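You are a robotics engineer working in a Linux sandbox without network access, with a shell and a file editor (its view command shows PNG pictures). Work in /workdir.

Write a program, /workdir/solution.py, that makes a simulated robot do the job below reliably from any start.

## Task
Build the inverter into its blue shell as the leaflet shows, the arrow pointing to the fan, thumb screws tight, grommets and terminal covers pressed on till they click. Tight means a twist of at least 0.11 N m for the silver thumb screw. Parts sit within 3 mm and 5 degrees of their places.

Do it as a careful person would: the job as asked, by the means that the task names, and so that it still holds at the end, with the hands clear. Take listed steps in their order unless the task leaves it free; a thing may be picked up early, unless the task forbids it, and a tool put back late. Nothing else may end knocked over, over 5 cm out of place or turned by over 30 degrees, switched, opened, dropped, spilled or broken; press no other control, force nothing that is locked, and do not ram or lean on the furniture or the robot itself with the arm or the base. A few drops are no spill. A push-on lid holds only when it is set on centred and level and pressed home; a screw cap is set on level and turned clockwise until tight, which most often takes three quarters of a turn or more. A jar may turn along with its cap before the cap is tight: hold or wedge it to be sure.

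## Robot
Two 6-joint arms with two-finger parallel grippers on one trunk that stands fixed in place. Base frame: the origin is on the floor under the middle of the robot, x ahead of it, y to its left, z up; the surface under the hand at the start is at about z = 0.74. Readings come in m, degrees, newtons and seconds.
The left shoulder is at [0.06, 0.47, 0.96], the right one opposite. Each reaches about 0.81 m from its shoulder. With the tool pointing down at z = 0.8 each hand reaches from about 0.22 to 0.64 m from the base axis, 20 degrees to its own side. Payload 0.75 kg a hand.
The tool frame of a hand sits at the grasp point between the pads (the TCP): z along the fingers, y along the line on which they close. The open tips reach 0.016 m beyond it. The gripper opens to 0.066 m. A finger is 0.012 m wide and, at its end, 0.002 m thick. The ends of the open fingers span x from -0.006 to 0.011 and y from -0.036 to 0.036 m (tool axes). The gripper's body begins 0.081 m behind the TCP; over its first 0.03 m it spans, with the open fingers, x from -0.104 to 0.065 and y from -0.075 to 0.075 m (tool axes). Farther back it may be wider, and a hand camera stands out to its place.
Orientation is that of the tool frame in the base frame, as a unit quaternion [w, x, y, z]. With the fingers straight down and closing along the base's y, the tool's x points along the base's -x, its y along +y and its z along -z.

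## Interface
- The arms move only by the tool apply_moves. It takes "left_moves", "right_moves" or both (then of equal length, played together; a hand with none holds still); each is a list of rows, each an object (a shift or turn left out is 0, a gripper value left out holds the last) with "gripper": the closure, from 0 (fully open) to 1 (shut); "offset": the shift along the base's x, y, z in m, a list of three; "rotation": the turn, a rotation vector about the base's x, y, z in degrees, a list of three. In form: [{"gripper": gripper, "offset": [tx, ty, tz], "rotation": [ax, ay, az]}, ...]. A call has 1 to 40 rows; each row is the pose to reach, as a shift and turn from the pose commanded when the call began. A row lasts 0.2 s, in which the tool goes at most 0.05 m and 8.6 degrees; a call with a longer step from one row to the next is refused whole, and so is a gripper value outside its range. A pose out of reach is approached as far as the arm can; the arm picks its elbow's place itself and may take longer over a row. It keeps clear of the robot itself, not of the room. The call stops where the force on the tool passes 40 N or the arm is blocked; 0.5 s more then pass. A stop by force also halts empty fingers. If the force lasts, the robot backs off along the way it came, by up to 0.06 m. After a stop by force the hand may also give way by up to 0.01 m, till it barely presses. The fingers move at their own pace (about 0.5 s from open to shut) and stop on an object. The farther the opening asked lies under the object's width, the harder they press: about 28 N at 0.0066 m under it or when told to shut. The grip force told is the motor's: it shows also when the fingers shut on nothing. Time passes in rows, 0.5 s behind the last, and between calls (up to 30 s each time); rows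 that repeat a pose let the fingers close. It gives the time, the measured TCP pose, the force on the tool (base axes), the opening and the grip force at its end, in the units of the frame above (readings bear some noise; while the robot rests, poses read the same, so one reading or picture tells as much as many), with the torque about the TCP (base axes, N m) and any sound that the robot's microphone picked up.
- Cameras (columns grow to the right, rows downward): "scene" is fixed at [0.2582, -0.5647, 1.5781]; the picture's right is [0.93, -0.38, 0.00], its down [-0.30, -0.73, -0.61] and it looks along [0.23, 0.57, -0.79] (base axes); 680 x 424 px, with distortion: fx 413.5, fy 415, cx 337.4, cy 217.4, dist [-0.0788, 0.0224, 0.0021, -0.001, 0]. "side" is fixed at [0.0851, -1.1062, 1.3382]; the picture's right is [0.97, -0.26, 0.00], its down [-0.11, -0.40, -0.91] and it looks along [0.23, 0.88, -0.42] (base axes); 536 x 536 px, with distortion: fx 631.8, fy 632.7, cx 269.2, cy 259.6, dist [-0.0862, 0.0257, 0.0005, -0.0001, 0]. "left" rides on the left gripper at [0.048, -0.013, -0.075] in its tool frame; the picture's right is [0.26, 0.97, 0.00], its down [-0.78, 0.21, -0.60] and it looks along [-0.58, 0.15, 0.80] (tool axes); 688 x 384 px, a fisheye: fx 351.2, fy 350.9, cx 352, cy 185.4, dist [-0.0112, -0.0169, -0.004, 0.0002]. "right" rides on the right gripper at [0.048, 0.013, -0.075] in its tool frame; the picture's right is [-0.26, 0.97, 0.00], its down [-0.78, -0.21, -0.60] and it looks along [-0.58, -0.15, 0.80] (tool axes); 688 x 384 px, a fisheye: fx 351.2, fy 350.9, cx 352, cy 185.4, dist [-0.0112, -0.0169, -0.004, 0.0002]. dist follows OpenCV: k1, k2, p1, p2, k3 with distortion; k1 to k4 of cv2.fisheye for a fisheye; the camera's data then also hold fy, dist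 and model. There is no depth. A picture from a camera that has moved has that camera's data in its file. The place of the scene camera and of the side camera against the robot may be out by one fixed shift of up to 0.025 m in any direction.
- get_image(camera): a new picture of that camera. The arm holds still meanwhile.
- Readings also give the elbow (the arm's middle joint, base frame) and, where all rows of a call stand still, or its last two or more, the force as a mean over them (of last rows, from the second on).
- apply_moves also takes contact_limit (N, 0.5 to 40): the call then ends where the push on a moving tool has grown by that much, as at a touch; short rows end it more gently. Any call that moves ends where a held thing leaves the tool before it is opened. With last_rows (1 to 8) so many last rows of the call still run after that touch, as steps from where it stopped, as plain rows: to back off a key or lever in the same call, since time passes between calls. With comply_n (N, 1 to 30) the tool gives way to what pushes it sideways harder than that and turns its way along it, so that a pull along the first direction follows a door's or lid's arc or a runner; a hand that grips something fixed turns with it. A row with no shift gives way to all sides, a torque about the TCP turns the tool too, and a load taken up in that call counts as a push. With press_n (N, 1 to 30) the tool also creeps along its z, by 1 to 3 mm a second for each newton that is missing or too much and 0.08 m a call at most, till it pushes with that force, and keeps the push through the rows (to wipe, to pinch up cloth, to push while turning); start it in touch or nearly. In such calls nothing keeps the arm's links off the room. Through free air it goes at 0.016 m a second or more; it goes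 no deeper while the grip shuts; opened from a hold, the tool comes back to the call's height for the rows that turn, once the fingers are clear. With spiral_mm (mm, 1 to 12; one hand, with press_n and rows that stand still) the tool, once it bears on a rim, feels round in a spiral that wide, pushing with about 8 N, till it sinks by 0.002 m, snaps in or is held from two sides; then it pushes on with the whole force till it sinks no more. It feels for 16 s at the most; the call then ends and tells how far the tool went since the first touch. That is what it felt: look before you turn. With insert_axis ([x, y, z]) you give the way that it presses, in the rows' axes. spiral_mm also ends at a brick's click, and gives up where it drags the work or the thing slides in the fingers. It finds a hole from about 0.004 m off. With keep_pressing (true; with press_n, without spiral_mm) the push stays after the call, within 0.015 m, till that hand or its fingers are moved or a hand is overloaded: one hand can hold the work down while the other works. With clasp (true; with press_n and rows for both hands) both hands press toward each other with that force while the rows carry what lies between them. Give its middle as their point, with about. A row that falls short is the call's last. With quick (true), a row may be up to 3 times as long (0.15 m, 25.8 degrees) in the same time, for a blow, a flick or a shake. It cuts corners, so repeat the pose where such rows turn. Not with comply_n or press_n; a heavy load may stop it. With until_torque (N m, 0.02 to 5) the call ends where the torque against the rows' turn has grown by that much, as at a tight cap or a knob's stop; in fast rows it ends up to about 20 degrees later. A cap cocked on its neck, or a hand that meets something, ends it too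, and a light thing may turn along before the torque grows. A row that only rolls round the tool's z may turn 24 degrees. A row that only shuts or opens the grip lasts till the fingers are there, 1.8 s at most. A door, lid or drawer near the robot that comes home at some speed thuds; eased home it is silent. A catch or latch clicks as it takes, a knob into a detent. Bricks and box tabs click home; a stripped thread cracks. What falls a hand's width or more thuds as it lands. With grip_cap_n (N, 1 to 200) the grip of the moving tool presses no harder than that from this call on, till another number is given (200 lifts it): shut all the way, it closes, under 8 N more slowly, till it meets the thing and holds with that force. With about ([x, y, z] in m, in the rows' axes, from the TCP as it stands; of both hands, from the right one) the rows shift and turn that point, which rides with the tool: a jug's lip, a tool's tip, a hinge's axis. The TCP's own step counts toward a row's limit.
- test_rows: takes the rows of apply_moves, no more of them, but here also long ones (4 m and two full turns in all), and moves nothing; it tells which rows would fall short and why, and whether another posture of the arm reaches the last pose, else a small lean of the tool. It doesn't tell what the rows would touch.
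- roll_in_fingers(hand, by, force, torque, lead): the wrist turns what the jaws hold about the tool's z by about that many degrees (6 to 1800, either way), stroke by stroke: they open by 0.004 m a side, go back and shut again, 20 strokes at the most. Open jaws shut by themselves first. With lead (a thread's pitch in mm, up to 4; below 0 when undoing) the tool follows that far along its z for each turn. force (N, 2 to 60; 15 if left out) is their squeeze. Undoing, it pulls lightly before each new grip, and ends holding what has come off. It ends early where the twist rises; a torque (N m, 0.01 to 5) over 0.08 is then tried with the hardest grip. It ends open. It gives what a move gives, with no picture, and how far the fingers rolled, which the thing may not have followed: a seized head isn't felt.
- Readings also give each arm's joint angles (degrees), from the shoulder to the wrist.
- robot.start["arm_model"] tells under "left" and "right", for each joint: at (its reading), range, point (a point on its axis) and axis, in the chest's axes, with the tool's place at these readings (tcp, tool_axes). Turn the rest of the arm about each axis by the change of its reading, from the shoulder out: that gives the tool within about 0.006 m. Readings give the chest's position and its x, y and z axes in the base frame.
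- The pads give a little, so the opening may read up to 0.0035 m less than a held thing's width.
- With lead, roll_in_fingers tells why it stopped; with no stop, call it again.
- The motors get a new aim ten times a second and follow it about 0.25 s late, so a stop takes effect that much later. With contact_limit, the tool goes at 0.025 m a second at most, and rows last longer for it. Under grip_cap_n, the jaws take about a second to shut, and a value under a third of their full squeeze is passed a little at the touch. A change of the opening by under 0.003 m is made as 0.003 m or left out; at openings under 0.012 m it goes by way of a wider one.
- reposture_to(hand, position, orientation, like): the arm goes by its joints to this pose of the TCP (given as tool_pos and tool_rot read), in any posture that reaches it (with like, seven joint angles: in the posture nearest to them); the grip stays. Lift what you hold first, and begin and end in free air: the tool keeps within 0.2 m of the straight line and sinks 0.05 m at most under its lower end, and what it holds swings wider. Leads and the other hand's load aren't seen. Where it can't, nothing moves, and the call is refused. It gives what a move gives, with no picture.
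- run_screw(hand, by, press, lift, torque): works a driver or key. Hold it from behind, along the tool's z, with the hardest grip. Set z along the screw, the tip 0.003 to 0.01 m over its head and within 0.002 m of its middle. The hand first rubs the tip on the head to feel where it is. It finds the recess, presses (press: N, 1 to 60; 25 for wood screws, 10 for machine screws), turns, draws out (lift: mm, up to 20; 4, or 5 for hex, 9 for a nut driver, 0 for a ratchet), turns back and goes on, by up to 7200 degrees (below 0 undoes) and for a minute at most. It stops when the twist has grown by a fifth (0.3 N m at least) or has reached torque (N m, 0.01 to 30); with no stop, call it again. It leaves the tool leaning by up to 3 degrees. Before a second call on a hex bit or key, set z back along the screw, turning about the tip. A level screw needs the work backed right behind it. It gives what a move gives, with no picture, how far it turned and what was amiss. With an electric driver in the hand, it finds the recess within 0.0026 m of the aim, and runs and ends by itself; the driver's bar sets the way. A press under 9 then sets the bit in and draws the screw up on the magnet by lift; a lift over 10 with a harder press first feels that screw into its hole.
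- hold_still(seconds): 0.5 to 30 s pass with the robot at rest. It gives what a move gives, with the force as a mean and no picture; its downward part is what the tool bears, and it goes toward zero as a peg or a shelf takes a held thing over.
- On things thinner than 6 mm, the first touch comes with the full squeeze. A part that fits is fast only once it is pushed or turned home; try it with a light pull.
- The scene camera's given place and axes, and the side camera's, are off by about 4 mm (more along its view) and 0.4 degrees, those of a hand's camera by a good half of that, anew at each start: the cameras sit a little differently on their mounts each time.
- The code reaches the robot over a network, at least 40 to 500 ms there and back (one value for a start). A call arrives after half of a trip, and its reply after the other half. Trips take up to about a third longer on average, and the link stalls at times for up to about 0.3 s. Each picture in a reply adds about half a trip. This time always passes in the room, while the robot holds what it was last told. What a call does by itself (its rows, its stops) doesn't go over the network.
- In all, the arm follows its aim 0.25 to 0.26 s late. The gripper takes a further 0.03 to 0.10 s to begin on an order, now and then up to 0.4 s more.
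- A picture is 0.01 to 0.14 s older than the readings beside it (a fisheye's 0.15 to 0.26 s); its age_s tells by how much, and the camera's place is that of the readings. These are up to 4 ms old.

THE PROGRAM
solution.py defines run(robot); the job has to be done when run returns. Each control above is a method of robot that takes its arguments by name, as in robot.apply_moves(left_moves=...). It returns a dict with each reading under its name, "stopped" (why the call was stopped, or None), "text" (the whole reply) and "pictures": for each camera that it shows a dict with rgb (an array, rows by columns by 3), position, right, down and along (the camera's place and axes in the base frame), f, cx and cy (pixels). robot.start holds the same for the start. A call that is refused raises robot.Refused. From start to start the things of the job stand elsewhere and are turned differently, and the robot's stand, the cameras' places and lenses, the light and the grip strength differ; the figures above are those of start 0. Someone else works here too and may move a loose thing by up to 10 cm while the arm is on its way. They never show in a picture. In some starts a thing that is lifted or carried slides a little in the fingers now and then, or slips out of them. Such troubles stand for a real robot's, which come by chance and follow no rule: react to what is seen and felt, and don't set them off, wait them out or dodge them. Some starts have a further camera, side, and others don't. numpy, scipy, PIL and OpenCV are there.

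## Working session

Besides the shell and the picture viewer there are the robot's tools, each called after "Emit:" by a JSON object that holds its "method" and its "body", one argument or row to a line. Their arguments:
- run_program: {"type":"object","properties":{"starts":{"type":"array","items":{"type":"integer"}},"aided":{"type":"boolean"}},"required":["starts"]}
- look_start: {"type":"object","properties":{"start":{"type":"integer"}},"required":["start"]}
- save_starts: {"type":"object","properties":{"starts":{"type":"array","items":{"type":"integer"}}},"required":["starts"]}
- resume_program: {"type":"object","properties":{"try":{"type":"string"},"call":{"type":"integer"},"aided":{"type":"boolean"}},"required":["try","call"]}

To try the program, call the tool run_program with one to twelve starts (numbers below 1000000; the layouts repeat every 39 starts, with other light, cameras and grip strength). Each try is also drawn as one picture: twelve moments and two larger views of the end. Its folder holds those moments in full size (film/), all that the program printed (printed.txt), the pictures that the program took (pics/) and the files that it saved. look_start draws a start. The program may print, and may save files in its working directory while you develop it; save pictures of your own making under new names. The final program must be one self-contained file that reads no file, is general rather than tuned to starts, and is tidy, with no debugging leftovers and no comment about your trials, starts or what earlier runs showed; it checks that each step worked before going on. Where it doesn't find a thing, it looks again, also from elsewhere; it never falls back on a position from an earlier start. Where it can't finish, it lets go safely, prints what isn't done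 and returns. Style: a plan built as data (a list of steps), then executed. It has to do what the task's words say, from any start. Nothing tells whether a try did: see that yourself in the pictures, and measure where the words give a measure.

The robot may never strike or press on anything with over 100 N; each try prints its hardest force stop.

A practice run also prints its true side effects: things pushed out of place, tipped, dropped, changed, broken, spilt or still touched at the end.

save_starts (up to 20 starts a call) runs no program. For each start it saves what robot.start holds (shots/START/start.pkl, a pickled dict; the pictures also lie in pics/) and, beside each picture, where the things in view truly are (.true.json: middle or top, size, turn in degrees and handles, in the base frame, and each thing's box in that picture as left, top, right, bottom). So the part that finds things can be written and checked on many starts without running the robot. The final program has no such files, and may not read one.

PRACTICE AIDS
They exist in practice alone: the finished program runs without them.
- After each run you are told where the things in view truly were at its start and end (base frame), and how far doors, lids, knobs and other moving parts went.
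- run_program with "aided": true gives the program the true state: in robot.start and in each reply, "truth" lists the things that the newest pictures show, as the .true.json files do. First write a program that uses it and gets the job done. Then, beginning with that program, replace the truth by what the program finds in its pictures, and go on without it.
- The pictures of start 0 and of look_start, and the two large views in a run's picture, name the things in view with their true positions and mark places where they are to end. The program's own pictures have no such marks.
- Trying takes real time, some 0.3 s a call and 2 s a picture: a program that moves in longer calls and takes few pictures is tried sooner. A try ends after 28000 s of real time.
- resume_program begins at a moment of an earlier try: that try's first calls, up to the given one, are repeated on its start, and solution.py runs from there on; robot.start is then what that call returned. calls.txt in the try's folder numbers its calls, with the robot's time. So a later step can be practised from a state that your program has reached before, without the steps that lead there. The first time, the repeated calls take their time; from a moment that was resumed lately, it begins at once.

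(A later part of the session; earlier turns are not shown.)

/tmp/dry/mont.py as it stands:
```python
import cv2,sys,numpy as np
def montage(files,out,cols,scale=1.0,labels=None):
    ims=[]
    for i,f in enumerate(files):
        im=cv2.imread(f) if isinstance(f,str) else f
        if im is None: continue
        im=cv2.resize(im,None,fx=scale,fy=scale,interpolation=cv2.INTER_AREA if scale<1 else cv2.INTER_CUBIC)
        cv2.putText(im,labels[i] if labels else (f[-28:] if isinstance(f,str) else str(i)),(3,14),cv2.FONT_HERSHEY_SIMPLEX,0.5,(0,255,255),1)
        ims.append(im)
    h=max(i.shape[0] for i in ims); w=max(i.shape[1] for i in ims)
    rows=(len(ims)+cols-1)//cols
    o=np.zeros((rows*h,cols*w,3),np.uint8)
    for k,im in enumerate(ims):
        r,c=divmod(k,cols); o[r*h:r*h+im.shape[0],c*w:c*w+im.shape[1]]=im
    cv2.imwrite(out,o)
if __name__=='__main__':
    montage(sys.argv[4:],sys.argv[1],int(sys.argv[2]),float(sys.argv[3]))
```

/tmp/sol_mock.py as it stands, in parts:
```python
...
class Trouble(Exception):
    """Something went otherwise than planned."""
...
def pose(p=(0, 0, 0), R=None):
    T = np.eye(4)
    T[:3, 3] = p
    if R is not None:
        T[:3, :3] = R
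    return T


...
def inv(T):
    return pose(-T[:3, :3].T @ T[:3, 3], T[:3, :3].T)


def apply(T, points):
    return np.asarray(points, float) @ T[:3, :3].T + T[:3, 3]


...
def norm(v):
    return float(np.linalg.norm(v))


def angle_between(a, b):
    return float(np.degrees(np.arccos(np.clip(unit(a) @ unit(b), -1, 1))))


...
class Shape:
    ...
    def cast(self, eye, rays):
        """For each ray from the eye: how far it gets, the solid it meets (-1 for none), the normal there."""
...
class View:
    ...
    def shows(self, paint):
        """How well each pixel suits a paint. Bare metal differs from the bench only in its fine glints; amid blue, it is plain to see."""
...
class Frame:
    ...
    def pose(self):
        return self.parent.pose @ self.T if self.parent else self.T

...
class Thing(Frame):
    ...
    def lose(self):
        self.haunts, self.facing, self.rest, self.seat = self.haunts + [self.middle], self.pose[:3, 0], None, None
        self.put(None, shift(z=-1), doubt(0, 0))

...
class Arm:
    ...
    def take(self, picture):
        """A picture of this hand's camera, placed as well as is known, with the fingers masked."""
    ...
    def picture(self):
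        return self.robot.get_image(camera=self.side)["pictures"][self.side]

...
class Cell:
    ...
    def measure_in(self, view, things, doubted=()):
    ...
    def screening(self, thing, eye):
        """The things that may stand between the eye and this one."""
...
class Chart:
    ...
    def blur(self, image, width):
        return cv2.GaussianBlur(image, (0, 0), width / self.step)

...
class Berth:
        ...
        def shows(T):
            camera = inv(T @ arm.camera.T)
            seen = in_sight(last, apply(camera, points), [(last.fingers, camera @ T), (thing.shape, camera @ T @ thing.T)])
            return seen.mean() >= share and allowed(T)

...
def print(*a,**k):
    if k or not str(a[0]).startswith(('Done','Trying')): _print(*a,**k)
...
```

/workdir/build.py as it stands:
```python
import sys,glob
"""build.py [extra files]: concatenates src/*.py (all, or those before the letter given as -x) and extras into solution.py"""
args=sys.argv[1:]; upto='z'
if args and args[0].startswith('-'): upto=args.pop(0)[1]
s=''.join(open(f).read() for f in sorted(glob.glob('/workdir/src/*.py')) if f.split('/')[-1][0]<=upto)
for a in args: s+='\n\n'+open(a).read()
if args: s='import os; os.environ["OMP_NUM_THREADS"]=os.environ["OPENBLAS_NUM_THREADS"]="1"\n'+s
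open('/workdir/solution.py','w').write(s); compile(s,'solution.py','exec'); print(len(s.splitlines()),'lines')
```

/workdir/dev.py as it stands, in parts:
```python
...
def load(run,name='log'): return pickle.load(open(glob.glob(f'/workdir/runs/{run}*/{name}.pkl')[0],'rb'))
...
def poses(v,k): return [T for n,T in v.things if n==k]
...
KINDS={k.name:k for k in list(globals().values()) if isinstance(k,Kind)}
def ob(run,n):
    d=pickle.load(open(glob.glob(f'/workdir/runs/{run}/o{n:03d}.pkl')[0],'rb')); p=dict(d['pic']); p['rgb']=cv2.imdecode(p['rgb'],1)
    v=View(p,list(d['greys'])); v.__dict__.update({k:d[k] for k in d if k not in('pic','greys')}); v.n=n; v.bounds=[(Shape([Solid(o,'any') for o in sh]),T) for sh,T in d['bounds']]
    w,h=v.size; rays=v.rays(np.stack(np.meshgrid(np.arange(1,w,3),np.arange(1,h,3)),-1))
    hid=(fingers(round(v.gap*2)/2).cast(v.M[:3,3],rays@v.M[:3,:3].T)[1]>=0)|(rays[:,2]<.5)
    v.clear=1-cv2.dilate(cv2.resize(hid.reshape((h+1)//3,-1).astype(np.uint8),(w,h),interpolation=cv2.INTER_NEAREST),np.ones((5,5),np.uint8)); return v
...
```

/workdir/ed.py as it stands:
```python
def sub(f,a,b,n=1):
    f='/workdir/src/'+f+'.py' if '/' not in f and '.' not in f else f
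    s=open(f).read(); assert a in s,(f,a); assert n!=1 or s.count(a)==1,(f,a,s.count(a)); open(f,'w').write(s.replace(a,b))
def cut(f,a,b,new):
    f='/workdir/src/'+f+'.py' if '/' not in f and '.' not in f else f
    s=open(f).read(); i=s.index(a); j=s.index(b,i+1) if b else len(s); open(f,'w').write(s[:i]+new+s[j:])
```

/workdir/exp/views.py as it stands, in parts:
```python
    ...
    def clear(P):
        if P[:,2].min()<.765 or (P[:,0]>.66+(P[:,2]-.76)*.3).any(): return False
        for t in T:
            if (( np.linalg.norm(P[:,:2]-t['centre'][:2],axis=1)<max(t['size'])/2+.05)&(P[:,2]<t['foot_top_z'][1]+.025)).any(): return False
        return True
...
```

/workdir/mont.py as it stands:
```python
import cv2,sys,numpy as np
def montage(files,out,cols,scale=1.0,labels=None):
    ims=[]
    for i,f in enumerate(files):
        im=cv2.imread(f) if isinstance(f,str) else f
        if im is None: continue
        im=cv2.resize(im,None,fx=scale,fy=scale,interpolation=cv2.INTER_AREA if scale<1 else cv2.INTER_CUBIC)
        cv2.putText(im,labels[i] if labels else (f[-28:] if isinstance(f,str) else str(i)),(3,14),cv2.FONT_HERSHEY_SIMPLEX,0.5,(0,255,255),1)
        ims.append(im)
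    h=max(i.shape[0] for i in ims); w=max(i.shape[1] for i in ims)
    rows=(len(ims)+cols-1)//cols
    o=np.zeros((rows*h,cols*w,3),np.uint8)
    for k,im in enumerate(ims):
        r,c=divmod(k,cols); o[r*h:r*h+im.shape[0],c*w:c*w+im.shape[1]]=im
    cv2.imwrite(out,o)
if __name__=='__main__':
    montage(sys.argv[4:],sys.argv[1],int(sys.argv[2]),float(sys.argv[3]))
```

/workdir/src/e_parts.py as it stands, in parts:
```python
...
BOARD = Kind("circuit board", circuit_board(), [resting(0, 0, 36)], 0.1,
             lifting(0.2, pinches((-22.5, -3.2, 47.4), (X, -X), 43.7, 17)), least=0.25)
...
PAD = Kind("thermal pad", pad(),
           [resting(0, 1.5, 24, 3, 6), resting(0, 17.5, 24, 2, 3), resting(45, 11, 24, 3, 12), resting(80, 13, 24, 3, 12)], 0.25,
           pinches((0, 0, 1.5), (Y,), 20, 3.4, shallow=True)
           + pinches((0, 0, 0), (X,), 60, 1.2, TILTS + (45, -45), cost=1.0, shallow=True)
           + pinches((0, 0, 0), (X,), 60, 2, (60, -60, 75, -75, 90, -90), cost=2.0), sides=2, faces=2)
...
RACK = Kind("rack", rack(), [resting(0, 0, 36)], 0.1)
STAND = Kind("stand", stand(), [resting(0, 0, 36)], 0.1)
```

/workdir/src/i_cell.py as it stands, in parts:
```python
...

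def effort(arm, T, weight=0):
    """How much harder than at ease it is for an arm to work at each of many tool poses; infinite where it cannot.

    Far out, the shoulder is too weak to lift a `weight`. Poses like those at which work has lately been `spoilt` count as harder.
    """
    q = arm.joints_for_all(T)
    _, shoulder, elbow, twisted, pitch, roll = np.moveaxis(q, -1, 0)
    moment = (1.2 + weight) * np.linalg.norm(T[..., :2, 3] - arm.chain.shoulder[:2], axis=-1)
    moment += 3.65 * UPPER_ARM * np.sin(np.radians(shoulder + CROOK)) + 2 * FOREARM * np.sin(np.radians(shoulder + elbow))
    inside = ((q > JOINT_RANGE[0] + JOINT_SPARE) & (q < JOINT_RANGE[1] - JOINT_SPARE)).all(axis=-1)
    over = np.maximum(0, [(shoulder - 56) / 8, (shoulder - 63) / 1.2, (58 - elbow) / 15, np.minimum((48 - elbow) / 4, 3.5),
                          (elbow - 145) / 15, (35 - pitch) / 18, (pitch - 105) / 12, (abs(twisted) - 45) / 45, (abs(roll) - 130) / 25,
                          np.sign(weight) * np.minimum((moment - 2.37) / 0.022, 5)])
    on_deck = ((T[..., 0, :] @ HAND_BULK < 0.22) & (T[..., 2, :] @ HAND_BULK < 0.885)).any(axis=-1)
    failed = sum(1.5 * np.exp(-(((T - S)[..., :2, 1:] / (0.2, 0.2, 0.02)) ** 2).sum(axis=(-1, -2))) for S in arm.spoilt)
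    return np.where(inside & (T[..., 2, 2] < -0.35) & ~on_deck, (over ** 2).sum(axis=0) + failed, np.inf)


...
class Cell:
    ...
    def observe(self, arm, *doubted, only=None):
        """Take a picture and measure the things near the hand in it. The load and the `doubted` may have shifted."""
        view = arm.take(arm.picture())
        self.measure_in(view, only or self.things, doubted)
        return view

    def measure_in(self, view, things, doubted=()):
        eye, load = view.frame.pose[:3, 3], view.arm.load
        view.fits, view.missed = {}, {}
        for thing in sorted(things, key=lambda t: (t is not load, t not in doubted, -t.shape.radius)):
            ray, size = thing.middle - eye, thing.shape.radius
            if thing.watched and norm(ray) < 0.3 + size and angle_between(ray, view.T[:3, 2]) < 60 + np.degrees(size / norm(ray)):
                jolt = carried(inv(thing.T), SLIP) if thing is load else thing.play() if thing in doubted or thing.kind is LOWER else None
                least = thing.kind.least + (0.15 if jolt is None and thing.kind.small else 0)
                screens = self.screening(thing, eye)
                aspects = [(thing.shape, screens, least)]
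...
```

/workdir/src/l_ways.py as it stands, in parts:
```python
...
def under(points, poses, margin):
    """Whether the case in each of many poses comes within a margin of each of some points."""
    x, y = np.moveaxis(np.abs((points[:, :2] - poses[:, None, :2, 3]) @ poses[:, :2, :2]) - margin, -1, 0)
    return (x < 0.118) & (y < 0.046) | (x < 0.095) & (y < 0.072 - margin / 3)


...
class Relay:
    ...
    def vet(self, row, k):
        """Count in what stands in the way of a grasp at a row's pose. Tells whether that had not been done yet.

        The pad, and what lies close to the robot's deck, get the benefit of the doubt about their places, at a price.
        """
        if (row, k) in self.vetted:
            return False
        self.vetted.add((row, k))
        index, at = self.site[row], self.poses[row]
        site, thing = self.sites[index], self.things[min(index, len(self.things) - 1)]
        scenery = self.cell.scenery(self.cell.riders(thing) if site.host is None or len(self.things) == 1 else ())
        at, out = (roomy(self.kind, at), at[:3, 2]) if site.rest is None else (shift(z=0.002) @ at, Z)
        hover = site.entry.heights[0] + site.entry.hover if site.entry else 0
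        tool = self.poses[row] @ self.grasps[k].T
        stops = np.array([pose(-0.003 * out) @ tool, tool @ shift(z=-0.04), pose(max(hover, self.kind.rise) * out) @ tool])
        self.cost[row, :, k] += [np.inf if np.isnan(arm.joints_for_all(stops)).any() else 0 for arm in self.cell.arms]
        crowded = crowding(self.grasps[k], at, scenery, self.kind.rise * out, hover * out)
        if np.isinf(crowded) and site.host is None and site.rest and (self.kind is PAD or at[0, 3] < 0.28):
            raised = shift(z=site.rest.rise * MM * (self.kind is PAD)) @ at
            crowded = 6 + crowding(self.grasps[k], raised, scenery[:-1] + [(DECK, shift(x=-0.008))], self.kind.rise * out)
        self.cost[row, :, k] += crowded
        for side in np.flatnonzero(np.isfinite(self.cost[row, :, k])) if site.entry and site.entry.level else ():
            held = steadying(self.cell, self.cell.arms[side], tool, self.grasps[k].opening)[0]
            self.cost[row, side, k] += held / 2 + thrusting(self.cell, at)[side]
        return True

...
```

```bash
cd /workdir && cat > /tmp/e1.py <<'E'
from ed import *
sub('l_ways','''        tool = self.poses[row] @ self.grasps[k].T
        stops = np.array([pose(-0.003 * out) @ tool,''','''        tool, spare = self.poses[row] @ self.grasps[k].T, 0.003 * (self.grasps is self.kind.grasps)
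        stops = np.array([pose(-spare * out) @ tool,''')
E
PYTHONPATH=. python /tmp/e1.py && python build.py && export PYTHONPATH=$PYTHONPATH:. && timeout 500 python ck.py 053_start175:949 053_start186:314
```

```text
3201 lines
053_start175:949 16s uppR30:0.3,1.1(sh53 el57) [scrL>0.51,0.27 0.0,0.0] scrL45:0.6,0.6(sh40 el89) [scrR>0.51,-0.29 0.1,0.1] scrR45:0.6,0.6(sh51 el68) [scrL>0.51,0.27 0.1,0.0] scrL45:0.6,0.6(sh35 el100) <dragL 0.39,0.16/105 0.2,0.2> scrL55:0.6,0.9(sh56 el64) redR-45:0.6,0.7(sh60 el55) blaR45:0.6,0.6(sh50 el74)
053_start186:314 41s [groR*>0.26,0.02 6.4,1.0] NOWAY [sheR>0.47,-0.04/165 0.0,0.0] [groL>0.58,0.37 0.1,0.1] [groL>0.32,0.28 0.6,0.6] groL:0.0,0.0(sh56 el56) linL15:1.1,1.2(sh58 el54) [scrL>0.26,0.02 0.6,0.4] [sheR>0.45,-0.10/90 0.0,0.0] [sheR>0.45,-0.02/0 0.1,0.1] cirL30:0.3,0.3(sh51 el67) <dragR 0.45,-0.10/-60 0.1,0.1> theL-30:0.3,0.5(sh56 el51) fanR-10:0.0,0.0(sh50 el65) outR:0.0,0.0(sh46 el71) uppR:0.0,0.0(sh46 el65) scrR45:0.7,0.6(sh52 el66) [scrL>0.51,0.34 0.0,0.0] scrL45:0.6,0.6(sh51 el68) [scrL>0.36,0.09 0.0,0.0] scrR55:0.4,1.0(sh55 el67) [scrL*>0.36,0.09 0.0,0.0] scrL55:0.4,1.0(sh57 el61) <dragR 0.48,-0.12/-30 0.2,0.2> [covR>0.30,0.10 0.1,0.1] redL45:0.6,0.7(sh47 el79) [covR>0.30,0.10 0.1,0.1] blaL45:0.6,0.8(sh46 el82)
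```

```bash
cd /workdir && cat dev.py | head -60; cat src/c_view.py; sed -n 1,127p src/b_model.py | grep -n "def \|class " 
```

```text
import os; os.environ["OMP_NUM_THREADS"]=os.environ["OPENBLAS_NUM_THREADS"]="1"
import pickle,glob,json,os,sys,time
for _f in sorted(glob.glob('/workdir/src/*.py')): exec(compile(open(_f).read(),_f,'exec'))
from mont import montage
np.set_printoptions(linewidth=200,precision=2,suppress=True)
def load(run,name='log'): return pickle.load(open(glob.glob(f'/workdir/runs/{run}*/{name}.pkl')[0],'rb'))
def overlay(view,items,scale=2,crop=None,gamma=0.75):
    im=(255*(view.rgb[:,:,::-1]/255.)**gamma).astype(np.uint8)
    im=cv2.resize(im,None,fx=scale,fy=scale,interpolation=cv2.INTER_CUBIC)
    cols=[(0,0,255),(0,255,0),(255,0,255),(0,255,255),(255,255,0)]
    for k,(shape,T) in enumerate(items):
        Tc=inv(view.T)@T
        idx=shape.outline(inv(Tc)[:3,3]); P=apply(Tc,shape.samples[idx,:3]); uv=view.pixels(P[P[:,2]>.01])
        for u,v in (uv+.5)*scale-.5:
            if -5<u<1e4 and -5<v<1e4: cv2.circle(im,(int(round(u)),int(round(v))),0 if scale<2.5 else 1,cols[k%5],-1)
    if crop is not None:
        x0,y0,x1,y1=[int(c*scale) for c in crop]; im=im[y0:y1,x0:x1]
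    return np.ascontiguousarray(im)
def crop_at(v,p,half=50,scale=3,items=()):
    u,w=np.clip(v.project(np.array(p)).astype(int),half,v.size-half)
    return overlay(v,items,scale,(u-half,w-half,u+half,w+half))
def rect(v,F,o,ax,ay,x,y,res=5,gamma=.6,step=10):
    xs=np.arange(x[0],x[1],1/res); ys=np.arange(y[1],y[0],-1/res); P=np.array(o)+xs[None,:,None]*np.array(ax)+ys[:,None,None]*np.array(ay)
    uv=v.project(apply(F,P*MM)).astype(np.float32); im=cv2.remap(v.rgb[:,:,::-1].copy(),uv[...,0],uv[...,1],cv2.INTER_CUBIC); im=(255*(im/255.)**gamma).astype(np.uint8)
    for a in range(-400,400,step):
        for b in range(-400,400,step):
            if x[0]<a<x[1] and y[0]<b<y[1]: cv2.circle(im,(int((a-x[0])*res),int((y[1]-b)*res)),1,(0,255,255),-1)
        if x[0]<a<x[1]: cv2.putText(im,str(a),(int((a-x[0])*res)-10,im.shape[0]-4),0,.35,(0,255,0),1)
        if y[0]<a<y[1]: cv2.putText(im,str(a),(1,int((y[1]-a)*res)+4),0,.35,(0,255,0),1)
    return im
def tune(make,params,obs,fixed=(),rounds=(4,3,2,2),prior=1.0,verbose=True):
    """obs: list of dict(view,T,spread[,guess,extra]); joint fit of the dims and each pose (Schur)"""
    P=dict(params); names=[k for k in P if k not in fixed]; P0=dict(P)
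    for o in obs: o.setdefault('guess',o['T'].copy())
    for reach in rounds:
        H=np.eye(len(names))/prior**2/25; b=np.array([P0[k]-P[k] for k in names])/prior**2/25; cov=[]
        sh=make(**P); S=sh.samples; D=[]
        for k in names:
            s2=make(**{**P,k:P[k]+0.01}); d=np.zeros((len(S),3))
            for si,(a,c) in enumerate(zip(sh.solids,s2.solids)):
                dc=(c.corners-a.corners)/0.01
                if not np.abs(dc).max()>1e-9 or not a.drawn: continue
                rows=np.flatnonzero(S[:,13]==si); j=0
                for e in a.edges:
                    cnt=max(1,round(norm(e[1]-e[0])/sh.spacing)); t=((np.arange(cnt)+.5)/cnt)[:,None]
                    i0=np.abs(a.corners-e[0]).sum(1).argmin(); i1=np.abs(a.corners-e[1]).sum(1).argmin()
                    d[rows[j:j+cnt]]=dc[i0]*(1-t)+dc[i1]*t; j+=cnt
            D.append(d)
        D=np.array(D)
        for o in obs:
            v=o['view']
            f=fit_shape(v,sh,o['guess'],o['spread'],(reach,),start=o['T'],hidden_by=o.get('hid',())); o['T']=f.T; o['cover']=f.cover; cov.append(f.cover)
            sa=inv(v.T)@f.T; e=find_edges(v,sh,sa,reach,[(a,inv(v.T)@b_) for a,b_ in o.get('hid',())])
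            if len(e.index)<6: continue
            miss,J=edge_misfit(v,sa,e); sc=max(.6,reach/3); w=e.weights/(1+(miss/sc)**2)**2
            Jd=np.einsum('knj,nj->nk',D[:,e.index],J[:,:3])
            pr=np.linalg.inv(o['spread']); A=pr+J.T@(w[:,None]*J); B=J.T@(w[:,None]*Jd); g=J.T@(w*miss)-pr@twist(inv(o['guess'])@f.T)
            H+=Jd.T@(w[:,None]*Jd)-B.T@np.linalg.solve(A,B); b+=Jd.T@(w*miss)-B.T@np.linalg.solve(A,g)
        st=np.linalg.solve(H,b)
        for k,s in zip(names,st): P[k]+=s


# ---------------------------------------------------------------- pictures

class View:
    """A picture with its lens; `T` is the camera's pose in the base frame. `greys` gathers what grey looks like to that camera."""

    def __init__(self, picture, greys=None):
        self.rgb = picture["rgb"]
        self.some = self.rgb[2::6, 2::6].reshape(-1, 3) + np.float32(1)
        self.greys = [] if greys is None else greys
        if len(self.greys) < 12:
            cast = np.ones(3)
            for tolerance in (0.45, 0.3, 0.2):
                cast = unit(np.median(self.grey(cast, tolerance), axis=0)) * np.sqrt(3)
            self.greys.append(unit(self.grey(cast, 0.14)))
        self.f = np.array([picture["f"], picture.get("fy", picture["f"])])
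        self.c = np.array([picture["cx"], picture["cy"]])
        self.dist = np.array(picture.get("dist", np.zeros(5)), float)
        self.fisheye = picture.get("model") == "fisheye"
        self.size = np.array(self.rgb.shape[1::-1])
        axes = np.c_[picture["right"], picture["down"], picture["along"]]
        self.T = pose(picture["position"], Rotation.from_matrix(axes).as_matrix())
        self.clear, self.paints = np.ones(self.rgb.shape[:2], np.uint8), {}

    def pixels(self, P):
        """Where points given in the camera's frame fall in the picture."""
        k = self.dist
        if self.fisheye:
            r = np.hypot(P[..., 0], P[..., 1]) + 1e-12
            t = np.arctan2(r, P[..., 2])
            u = np.minimum(t, 1.25) ** 2
            bent = t * (1 + u * (k[0] + u * (k[1] + u * (k[2] + u * k[3]))))
            return P[..., :2] * (bent / r)[..., None] * self.f + self.c
        x, y = np.moveaxis(P[..., :2] / np.maximum(P[..., 2:], 1e-3), -1, 0)
        u = np.minimum(x * x + y * y, 1.5)
        g = 1 + u * (k[0] + u * (k[1] + u * k[4]))
        bent = np.stack([x * g + 2 * k[2] * x * y + k[3] * (u + 2 * x * x),
                         y * g + 2 * k[3] * x * y + k[2] * (u + 2 * y * y)], -1)
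        return bent * self.f + self.c

    def rays(self, uv):
        """Unit rays in the camera's frame through pixels."""
        K = np.array([[self.f[0], 0, self.c[0]], [0, self.f[1], self.c[1]], [0, 0, 1]])
        undo = cv2.fisheye.undistortPoints if self.fisheye else cv2.undistortPoints
        xy = undo(np.array(uv, float).reshape(-1, 1, 2), K, self.dist).reshape(-1, 2)
        return unit(np.c_[xy, np.ones(len(xy))])

    def project(self, points):
        return self.pixels(apply(inv(self.T), points))

    def on_level(self, uv, z):
        """Where the rays through pixels meet the level z."""
        rays = self.rays(uv) @ self.T[:3, :3].T
        return self.T[:3, 3] + rays * ((z - self.T[2, 3]) / np.minimum(rays[:, 2:], -1e-3))

    def sample(self, image, uv):
        uv = np.asarray(uv, np.float32)
        uv = uv if uv.ndim == 3 else uv[None]
        return cv2.remap(image, uv[..., 0], uv[..., 1], cv2.INTER_LINEAR)

    def grey(self, cast, tolerance):
        """The colours of the brighter pixels that are grey under a colour cast."""
        some = self.some / cast
        bright = some.mean(axis=1)
        grey = (np.ptp(some, axis=1) < tolerance * bright) & (bright > max(70, 0.5 * np.percentile(bright, 85)))
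        return np.vstack([self.some[grey], np.tile(160 * cast, (40, 1))])

    @cached_property
    def colour(self):
        """The picture, smoothed and scaled so that the grey bench is about (1, 1, 1)."""
        cast = np.median(np.vstack(self.greys), axis=0) * np.sqrt(3)
        return cv2.GaussianBlur(self.rgb.astype(np.float32), (0, 0), 0.7) / np.float32(cast * np.median(self.grey(cast, 0.08) / cast))

    @cached_property
    def light(self):
        return np.log(self.colour.mean(axis=2) + 0.05)

    @cached_property
    def grain(self):
        """By how much the colour of a plain surface changes over two pixels."""
        return np.percentile(np.linalg.norm(self.colour[::5, 2:] - self.colour[::5, :-2], axis=2), 45)

    def shows(self, paint):
        """How well each pixel suits a paint. Bare metal differs from the bench only in its fine glints; amid blue, it is plain to see."""
        if paint not in self.paints:
            like = likeness(paint, self.colour)
            if paint == "silver":
                fine = cv2.GaussianBlur(self.light, (0, 0), 0.6)
                glints = cv2.GaussianBlur(np.abs(fine - cv2.GaussianBlur(fine, (0, 0), 1.6)), (0, 0), 1.2)
                apart = cv2.erode(np.uint8(cv2.GaussianBlur(like * (self.light > -1.05), (0, 0), 1.5) > 0.6) * self.clear, np.ones((7, 7)))
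                glints = cv2.morphologyEx(np.clip(glints / np.median(glints) / 1.3 - 1.35, 0, 1) * apart, cv2.MORPH_CLOSE, np.ones((5, 5)))
                like = np.maximum(glints, like * (cv2.blur(self.shows("blue"), (61, 61)) > 135))
            if paint == "pale":  # in an overexposed spot, the hue is lost
                like = np.maximum(like, (self.rgb.max(axis=2) > 247) * likeness("white", self.colour / 1.15))
            self.paints[paint] = np.uint8(255 * like)
        return self.paints[paint]


# Each paint: its hue (degrees) and how far that may be off, its range of saturation, its range of brightness.
PAINTS = {
    "blue": (221, 12, (0.42, 1.0), (0.12, 9.0)),
    "yellow": (52, 13, (0.35, 1.0), (0.55, 9.0)),
    "brass": (42, 12, (0.2, 1.0), (0.15, 9.0)),
    "wood": (30, 8, (0.32, 1.0), (0.15, 9.0)),
    "red": (356, 12, (0.50, 1.0), (0.30, 9.0)),
    "pink": (342, 14, (0.17, 0.62), (0.65, 9.0)),
    "green": (140, 32, (0.28, 1.0), (0.10, 9.0)),
    "pale": (66, 26, (0.08, 0.30), (0.75, 9.0)),
    "silver": (0, 180, (0.0, 0.30), (0.15, 9.0)),
    "white": (0, 180, (0.0, 0.20), (1.05, 9.0)),
    "copper": (26, 8, (0.40, 1.0), (0.3, 9.0)),
    "black": (0, 180, (0.0, 0.42), (0.0, 0.52)),
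    "bench": (0, 180, (0.0, 0.11), (0.5, 1.45)),
    "paper": (0, 180, (0.0, 0.22), (1.3, 9.0)),
    "any": (0, 180, (0.0, 1.0), (0.0, 9.0)),
}


def likeness(paint, colour):
    """How well colours (last axis) suit a paint, from 0 to 1."""
    hue, spread, saturation, brightness = PAINTS[paint]
    h, s, v = np.moveaxis(cv2.cvtColor(np.ascontiguousarray(colour, np.float32), cv2.COLOR_RGB2HSV), -1, 0)

    def ramp(x):
        return np.clip(0.5 + x, 0, 1)

    return (ramp((1.5 * spread - np.abs(wrap(h - hue))) / spread)
            * ramp((s - saturation[0]) / (0.5 * saturation[0]) if saturation[0] else 1) * ramp((saturation[1] - s) / 0.15 if saturation[1] < 1 else 1)
            * ramp((v - brightness[0]) / (0.5 * brightness[0]) if brightness[0] else 1) * ramp((brightness[1] - v) / 0.3))
5:class Solid:
8:    def __init__(self, corners, paint, crease=35, drawn=True):
23:def box(x, y, z, paint, **more):
27:def lathe(centre, profile, paint, axis=2, sides=24, **more):
34:class Shape:
37:    def __init__(self, solids, spacing=2.0):
46:    def depth(self, points):
51:    def cast(self, eye, rays):
65:    def probes(self):
72:    def hull(self):
76:    def footprint(self):
84:    def samples(self):
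93:    def outline(self, eye):
103:class Face(Shape):
106:    def __init__(self, radius, height, hole=False):
112:def joined(things):
118:def separation(a, at_a, b, at_b, far):
```

```bash
cd /workdir && grep -n "def ob" -A 22 dev.py; sed -n 34,127p src/b_model.py; grep -n "def in_sight" -A 16 src/d_fit.py; ls runs/048_start117/o*.pkl | wc -l; ls runs/047_start88/o*.pkl | wc -l; ls runs/054_start5000 | head; df -h /workdir | tail -1
```

```text
67:def obs(run,n):
68-    d=pickle.load(open(glob.glob(f'/workdir/runs/{run}/o{n:03d}.pkl')[0],'rb')); p=dict(d['pic']); p['rgb']=cv2.imdecode(p['rgb'],1)
69-    v=View(p); v.T=d['T']; v.things=d['things']; v.gap=d['gap']; v.M=d['M']; v.side=d['side']; v.load=d['load']; v.note=d.get('note'); v.tool=d.get('tool'); v.n=n
70-    w,h=v.size; rays=v.rays(np.stack(np.meshgrid(np.arange(1,w,3),np.arange(1,h,3)),-1))
71-    hid=(fingers(round(v.gap*2)/2).cast(v.M[:3,3],rays@v.M[:3,:3].T)[1]>=0)|(rays[:,2]<.5)
72-    v.clear=1-cv2.dilate(cv2.resize(hid.reshape((h+1)//3,-1).astype(np.uint8),(w,h),interpolation=cv2.INTER_NEAREST),np.ones((5,5),np.uint8)); return v
73-def all_obs(run): return [obs(run,int(f[-7:-4])) for f in sorted(glob.glob(f'/workdir/runs/{run}*/o???.pkl'))]
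74-def poses(v,k): return [T for n,T in v.things if n==k]
75-def survey_log(s,run='027'):
76-    d=pickle.load(open(f'/workdir/runs/{run}_start{s}/log.pkl','rb'))
77-    for l in d['log']: l['pic']=dict(l['pic'],rgb=cv2.imdecode(l['pic']['rgb'],1))
78-    for k,p in d['start']['pictures'].items(): p['rgb']=cv2.imdecode(p['rgb'],1)
79-    return d
80-def replay(s,run='027'):
81-    d=survey_log(s,run)
82-    class R: start=d['start']
83-    cell=Cell(R); [a.sight_fingers(d['start']['pictures'][a.side]) for a in cell.arms]; shots=[]
84-    for l in d['log'][1:]:
85-        a=cell.arms[l['side']=='right']; a.read(l['reply']); v=a.take(l['pic']); v.arm,v.reply=a,l['reply']; shots.append(v)
86-    tr={(t['name'],tuple(t['centre'])):t for l in d['log'] for t in l['truth']}
87-    return cell,shots,list(tr.values())
88-
89-def calibrated(s):
--
94:def ob(run,n):
95-    d=pickle.load(open(glob.glob(f'/workdir/runs/{run}/o{n:03d}.pkl')[0],'rb')); p=dict(d['pic']); p['rgb']=cv2.imdecode(p['rgb'],1)
96-    v=View(p,list(d['greys'])); v.__dict__.update({k:d[k] for k in d if k not in('pic','greys')}); v.n=n; v.bounds=[(Shape([Solid(o,'any') for o in sh]),T) for sh,T in d['bounds']]
97-    w,h=v.size; rays=v.rays(np.stack(np.meshgrid(np.arange(1,w,3),np.arange(1,h,3)),-1))
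98-    hid=(fingers(round(v.gap*2)/2).cast(v.M[:3,3],rays@v.M[:3,:3].T)[1]>=0)|(rays[:,2]<.5)
99-    v.clear=1-cv2.dilate(cv2.resize(hid.reshape((h+1)//3,-1).astype(np.uint8),(w,h),interpolation=cv2.INTER_NEAREST),np.ones((5,5),np.uint8)); return v
100-def drawn(v,scale=1.0,bare=False):
101-    im=cv2.resize((255*(v.rgb[:,:,::-1]/255.)**.75).astype(np.uint8),None,fx=scale,fy=scale,interpolation=cv2.INTER_CUBIC)
102-    for k in [] if bare else v.fits+v.missed:
103-        n,T=v.things[k]; shape=KINDS[n].shape; col=(0,0,255) if k in v.missed else (0,255,255) if k==v.load else (0,255,0)
104-        Tc=inv(v.T)@T; P=apply(Tc,shape.samples[shape.outline(inv(Tc)[:3,3]),:3]); uv=((v.pixels(P[P[:,2]>.01])+.5)*scale).astype(int)
105-        uv=uv[(uv>=0).all(1)&(uv<im.shape[1::-1]).all(1)]; im[uv[:,1],uv[:,0]]=col
106-    return im
class Shape:
    """A thing made of solids, with points sampled along its edges."""

    def __init__(self, solids, spacing=2.0):
        self.solids, self.spacing = solids, spacing * MM
        self.planes = np.vstack([s.planes for s in solids])
        self.first = np.cumsum([0] + [len(s.planes) for s in solids[:-1]])
        self.paints = np.array([s.paint for s in solids] + [""])
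        self.corners = np.vstack([s.corners for s in solids])
        self.low, self.high = self.corners.min(axis=0), self.corners.max(axis=0)
        self.middle, self.radius = (self.low + self.high) / 2, norm(self.high - self.low) / 2

    def depth(self, points):
        """Roughly the distance of each point from the shape; below zero inside it."""
        d = points @ self.planes[:, :3].T + self.planes[:, 3]
        return np.maximum.reduceat(d, self.first, axis=1).min(axis=1)

    def cast(self, eye, rays):
        """For each ray from the eye: how far it gets, the solid it meets (-1 for none), the normal there."""
        height = (self.planes[:, :3] @ eye + self.planes[:, 3]).astype(np.float32)
        slope = rays.astype(np.float32) @ self.planes[:, :3].T.astype(np.float32)
        slope[np.abs(slope) < 1e-9] = 1e-9
        t = -height / slope
        enter = np.maximum.reduceat(np.where(slope < 0, t, 0), self.first, axis=1)
        leave = np.minimum.reduceat(np.where(slope > 0, t, np.inf), self.first, axis=1)
        enter[enter >= leave] = np.inf
        far = enter.min(axis=1)
        face = np.abs(t - np.minimum(far, 9.0)[:, None]).argmin(axis=1)
        return far, np.where(np.isfinite(far), enter.argmin(axis=1), -1), self.planes[face, :3]

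    @cached_property
    def probes(self):
        """Points along all edges, for telling how near the shape comes to another."""
        step = min(3 * self.spacing, self.radius / 2)
        points = np.vstack([np.linspace(a, b, int(norm(b - a) / step) + 2) for s in self.solids for a, b, *_ in s.edges])
        return points[np.unique((points / (step / 3)).round(), axis=0, return_index=True)[1]]

    @cached_property
    def hull(self):
        return self.corners[ConvexHull(self.corners).vertices]

    @cached_property
    def footprint(self):
        """Points that stand for the ground which the shape takes up."""
        grid = np.mgrid[self.low[0]:self.high[0]:0.014, self.low[1]:self.high[1]:0.014, 0:1].reshape(3, -1).T + (0, 0, 1.8 * MM)
        points = np.vstack([self.hull, self.probes, grid[self.depth(grid) < 0]])
        level = points[:, :2] if self.radius > 0.02 else points
        return np.float32(points[np.unique((level / 0.008).round(), axis=0, return_index=True)[1]])

    @cached_property
    def samples(self):
        rows = []
        for k, solid in enumerate(self.solids):
            for a, b, n1, n2, sharp in solid.edges if solid.drawn else ():
                count = max(1, round(norm(b - a) / self.spacing))
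                for t in (np.arange(count) + 0.5) / count:
                    rows.append(np.r_[a + t * (b - a), unit(b - a), n1, n2, sharp, k])
        return np.array(rows)

    def outline(self, eye):
        """The edge samples that can be seen from the eye: their rows in `samples`."""
        s = self.samples
        rays = s[:, :3] - eye
        front1, front2 = (rays * s[:, 6:9]).sum(1) < 0, (rays * s[:, 9:12]).sum(1) < 0
        index = np.flatnonzero(np.where(s[:, 12] > 0, front1 | front2, front1 ^ front2))
        length = np.linalg.norm(rays[index], axis=1)
        return index[self.cast(eye, rays[index] / length[:, None])[0] > length - 0.3 * MM]


class Face(Shape):
    """A plain round face at a height on a thing's z, or a round hole in a plain surface."""

    def __init__(self, radius, height, hole=False):
        super().__init__([lathe((0, 0, 0), [(height - 0.01, radius), (height, radius)], "any")])
        a = np.radians(np.arange(0, 360, 6))
        self.rim, self.hole = np.c_[radius * np.cos(a), radius * np.sin(a), np.full(len(a), height)] * MM, hole


def joined(things):
    """The shape that some things make together, in the frame of the first."""
    return Shape([Solid(apply(inv(things[0].pose) @ t.pose, s.corners) / MM, s.paint, s.crease, s.drawn) for t in things for s in t.kind.shape.solids],
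                 things[0].shape.spacing / MM)


def separation(a, at_a, b, at_b, far):
    """Roughly the distance between two shapes at two poses, told up to `far`."""
    nearest = far
    if norm(apply(at_a, a.middle) - apply(at_b, b.middle)) < a.radius + b.radius + far:
        for one, other, T in ((a, b, inv(at_b) @ at_a), (b, a, inv(at_a) @ at_b)):
            P = apply(T, one.probes)
            P = P[((P > other.low - far) & (P < other.high + far)).all(axis=1)]
            if len(P):
                nearest = min(nearest, other.depth(P).min())
    return nearest
9:def in_sight(view, P, hidden_by):
10-    """Which of some points in the camera's frame show in the picture, given (shape, pose) pairs there that may hide them."""
11-    uv = view.pixels(P)
12-    seen = (P[:, 2] > 0.01) & ((uv > 3) & (uv < view.size - 4)).all(axis=1)
13-    for other, T in hidden_by:
14-        seen &= other.cast(inv(T)[:3, 3], unit(P) @ T[:3, :3])[0] > np.linalg.norm(P, axis=1) - MM
15-    return seen
16-
17-
18-def changes(colour):
19-    """How fast the colour changes along lines of pixels, where that is at a peak, and by what part of a pixel the peak lies off."""
20-    change = np.linalg.norm(colour[:, 2:] - colour[:, :-2], axis=2)
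21-    before, here, after = change[:, :-2], change[:, 1:-1], change[:, 2:]
22-    return here * (here >= before) * (here > after), np.clip(0.5 * (after - before) / np.maximum(2 * here - before - after, 1e-6), -0.5, 0.5)
23-
24-
25-def find_rim(view, face, seen_as, reach, hidden_by=()):
368
817
calls.txt
film
film.png
pics
printed.txt
solution.py
/dev/vda        252G   56G   26G  69% /
```

```bash
cd /workdir && cat > vac.py <<'E'
from dev import *
def bare(view, shape, T, screens):
    grid = np.mgrid[3:view.size[0]:6, 3:view.size[1]:6].T
    rays, eye = view.rays(grid) @ view.T[:3, :3].T, view.T[:3, 3]
    far, solid, _ = shape.cast(apply(inv(T), eye), rays @ T[:3, :3])
    own = (shape.paints[solid] == shape.paints[0]) & (view.clear[3::6, 3::6].ravel() > 0)
    if not own.any(): return 0,0,0
    for other, there in screens:
        own[own] = other.cast(apply(inv(there), eye), rays[own] @ there[:3, :3])[0] > far[own]
    if not own.any(): return 0,0,0
    cell = 6 * np.median(far[own]) / view.f[0]
    own = cv2.erode(np.uint8(own.reshape(grid.shape[:2])), np.ones((1 + 2 * int(np.ceil(0.004 / cell)),) * 2)) > 0
    bench = cv2.blur(view.shows("bench"), (9, 9))[3::6, 3::6] > 200
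    paint = view.shows(shape.paints[0])[3::6, 3::6] > 128
    return own.sum() * cell ** 2 * 1e6, (own & bench).sum() * cell ** 2 * 1e6, (own & paint).sum() * cell ** 2 * 1e6
if __name__=='__main__':
  out=[]
  for run in sys.argv[1:]:
    fs=sorted(glob.glob(f'/workdir/runs/{run}/o???.pkl'))
    for f in fs[19:330:2]:
        n=int(f[-7:-4]); v=ob(run,n); case=v.things[0][1]
        for k,(name,T) in enumerate(v.things):
            kind=KINDS[name]
            if T[2,3]<0 or k==v.load or kind.small or k in v.fits: continue
            mid=apply(T,kind.shape.middle)
            if k and case[2,3]>0 and under(mid[None],case[None],0.005).any(): continue
            ray=mid-v.T[:3,3]
            if norm(ray)>.45 or angle_between(ray,v.T[:3,2])>75: continue
            screens=[(KINDS[m].shape,S) for j,(m,S) in enumerate(v.things) if j!=k and S[2,3]>0]
            a,b,p=bare(v,kind.shape,T,screens)
            if a>0:
                key=name.split()[-1] if kind in(BOARD,PAD) else name.split()[0]
                tr=[x for x in v.truth if key in x['name']]
                out.append((run,n,name,a,b,p,norm((np.array(tr[0]['centre'])-mid)[:2])*1e3 if tr else -1,norm(ray)*1e3))
  pickle.dump(out,open(f'/tmp/vac_{sys.argv[1]}.pkl','wb'))
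E
export PYTHONPATH=$PYTHONPATH:.; A=$(cd runs; ls -d 053_*); B=$(cd runs; ls -d 048_*); time (timeout 560 python vac.py $A & timeout 560 python vac.py $B; wait)
```

```text
real	2m17.068s
user	3m15.157s
sys	0m29.138s
```

```bash
cd /workdir && cat > /tmp/a.py <<'E'
import pickle,glob,numpy as np,collections
o=[x for f in glob.glob('/tmp/vac_*.pkl') for x in pickle.load(open(f,'rb'))]
print(len(o),collections.Counter(x[2] for x in o))
d=collections.defaultdict(list)
for r,n,name,a,b,p,e,dist in o:
    if b>60 and b>0.1*a: d[r[2:3]+':'+r[9:],name].append(f'{n}:{b:.0f}/{p:.0f}/{a:.0f}(e{e:.0f} d{dist:.0f})')
for k,v in d.items(): print(*k,len(v),' '.join(v[:4]))
print('moved, not flagged')
d=collections.defaultdict(list)
for r,n,name,a,b,p,e,dist in o:
    if e>22 and not(b>60 and b>0.1*a): d[r[2:3]+':'+r[9:],name].append(f'{n}:{b:.0f}/{p:.0f}/{a:.0f}(e{e:.0f})')
for k,v in d.items(): print(*k,len(v),' '.join(v[:3]))
E
python /tmp/a.py | cut -c1-190
```

```text
1176 Counter({'rack': 343, 'stand': 190, 'strip': 150, 'outlet end': 145, 'fan end': 93, 'upper shell': 69, 'lower shell': 63, 'circuit board': 53, 'thermal pad': 48, 'liner': 22})
8:122 upper shell 11 28:690/520/1346(e72 d257) 30:119/0/119(e72 d349) 90:778/55/1009(e72 d296) 92:163/0/251(e72 d288)
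3:174 lower shell 1 114:511/2832/4016(e13 d251)
3:189 thermal pad 1 146:103/234/354(e26 d142)
moved, not flagged
8:122 upper shell 9 88:34/0/42(e72) 120:0/87/87(e72) 122:17/232/515(e72)
8:131 lower shell 1 28:244/7080/7678(e24)
8:131 upper shell 4 30:0/408/408(e24) 48:0/9777/10087(e23) 52:0/7623/7623(e23)
3:184 lower shell 7 152:76/2161/3101(e23) 154:0/1279/1516(e23) 156:0/586/943(e23)
3:188 lower shell 1 142:0/236/427(e38)
3:189 thermal pad 1 156:0/91/91(e28)
```

```bash
cd /workdir && cat > /tmp/e1.py <<'E'
from ed import *
sub('i_cell','''        """Take a picture and measure the things near the hand in it. The load and the `doubted` may have shifted."""
        view = arm.take(arm.picture())
        self.measure_in(view, only or self.things, doubted)
        return view
''','''        """Take a picture and measure the things near the hand in it. The load and the `doubted` may have shifted.

        With empty hands, work stops if a large thing has gone from its place, unless it has been found just there again before.
        """
        view = arm.take(arm.picture())
        self.measure_in(view, only or self.things, doubted)
        for thing in () if arm.busy or arm.partner.busy else [*view.missed, *view.fits]:
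            movable = thing.rest and thing.shape.radius > 0.04 and thing.kind not in (RACK, STAND)
            refound = any(norm(haunt - thing.middle) < 0.008 for haunt in thing.haunts[-1:])
            if movable and not refound and vacated(view, thing, self.screening(thing, view.T[:3, 3])):
                thing.lose()
                raise Trouble("the %s has been moved" % thing.name)
        return view
''')
sub('i_cell','''def effort(arm''','''def vacated(view, thing, screens):
    """Whether a picture shows bare bench well within where a thing's main paint should be."""
    grid, eye = np.mgrid[3:view.size[0]:6, 3:view.size[1]:6].T, view.T[:3, 3]
    rays = view.rays(grid) @ view.T[:3, :3].T
    far, solid, _ = thing.shape.cast(apply(inv(thing.pose), eye), rays @ thing.pose[:3, :3])
    own = (thing.shape.paints[solid] == thing.shape.paints[0]) & (view.clear[3::6, 3::6].ravel() > 0)
    for other, T in screens:
        own[own] = other.cast(apply(inv(T), eye), rays[own] @ T[:3, :3])[0] > far[own]
    step = 6 * norm(thing.middle - eye) / view.f[0]
    own = cv2.erode(np.uint8(own.reshape(grid.shape[:2])), np.ones((1 + 2 * int(np.ceil(0.004 / step)),) * 2)) > 0
    bare = own & (cv2.blur(view.shows("bench"), (9, 9))[3::6, 3::6] > 200)
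    return bare.sum() > max(0.15 * own.sum(), (0.01 / step) ** 2)


def effort(arm''')
E
PYTHONPATH=. python /tmp/e1.py && python build.py && cat > vac.py <<'E'
from dev import *
from types import SimpleNamespace as NS
for run in sys.argv[1:]:
    fs=sorted(glob.glob(f'/workdir/runs/{run}/o???.pkl')); out={}; cnt=0
    for f in fs[19:330:4]:
        n=int(f[-7:-4]); v=ob(run,n); case=v.things[0][1]
        if v.load is not None: continue
        for k in v.fits+v.missed:
            name,T=v.things[k]; kind=KINDS[name]
            if T[2,3]<0 or kind.shape.radius<.04 or kind in(RACK,STAND): continue
            mid=apply(T,kind.shape.middle)
            if k and case[2,3]>0 and under(mid[None],case[None],0.005).any(): continue
            screens=[(KINDS[m].shape,S) for j,(m,S) in enumerate(v.things) if j!=k and S[2,3]>0 and norm(S[:3,3]-mid)<.3]; cnt+=1
            if vacated(v,NS(shape=kind.shape,pose=T,middle=mid),screens):
                key=name.split()[-1] if kind in(BOARD,PAD) else name.split()[0]
                tr=[x for x in v.truth if key in x['name']]
                out.setdefault(name,[]).append(f"{n}{'F' if k in v.fits else ''}:e{norm((np.array(tr[0]['centre'])-mid)[:2])*1e3 if tr else -1:.0f}")
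    if out: print(run,cnt,out,flush=True)
E
export PYTHONPATH=$PYTHONPATH:.; A=$(cd runs; ls -d 053_* 047_* ); B=$(cd runs; ls -d 048_* 044_*); time (timeout 560 python vac.py $A & timeout 560 python vac.py $B; wait) 2>&1 | cut -c1-260
```

```text
3224 lines
047_start103 131 {'circuit board': ['20:e4']}
044_start54 184 {'lower shell': ['128:e95'], 'liner': ['152:e58', '228:e57', '232:e57', '260:e57', '264:e57', '296:e57']}
047_start104 124 {'lower shell': ['200:e126']}
047_start107 123 {'circuit board': ['20F:e6']}
044_start60 137 {'outlet end': ['224:e10']}
047_start82 123 {'liner': ['96F:e1']}
044_start70 107 {'lower shell': ['108:e34']}
044_start73 135 {'upper shell': ['40:e72', '44:e72', '104:e72', '140:e72', '144:e72', '252:e71']}
044_start75 141 {'liner': ['284:e103', '308:e105', '316:e89', '320:e89']}
048_start122 107 {'upper shell': ['28:e72', '96:e72', '172:e72']}
053_start178 204 {'circuit board': ['20F:e3'], 'liner': ['144F:e3', '164F:e4']}
053_start186 187 {'lower shell': ['244:e18']}
053_start194 109 {'circuit board': ['20F:e2']}
real	2m29.130s
user	4m0.120s
sys	0m38.118s
```

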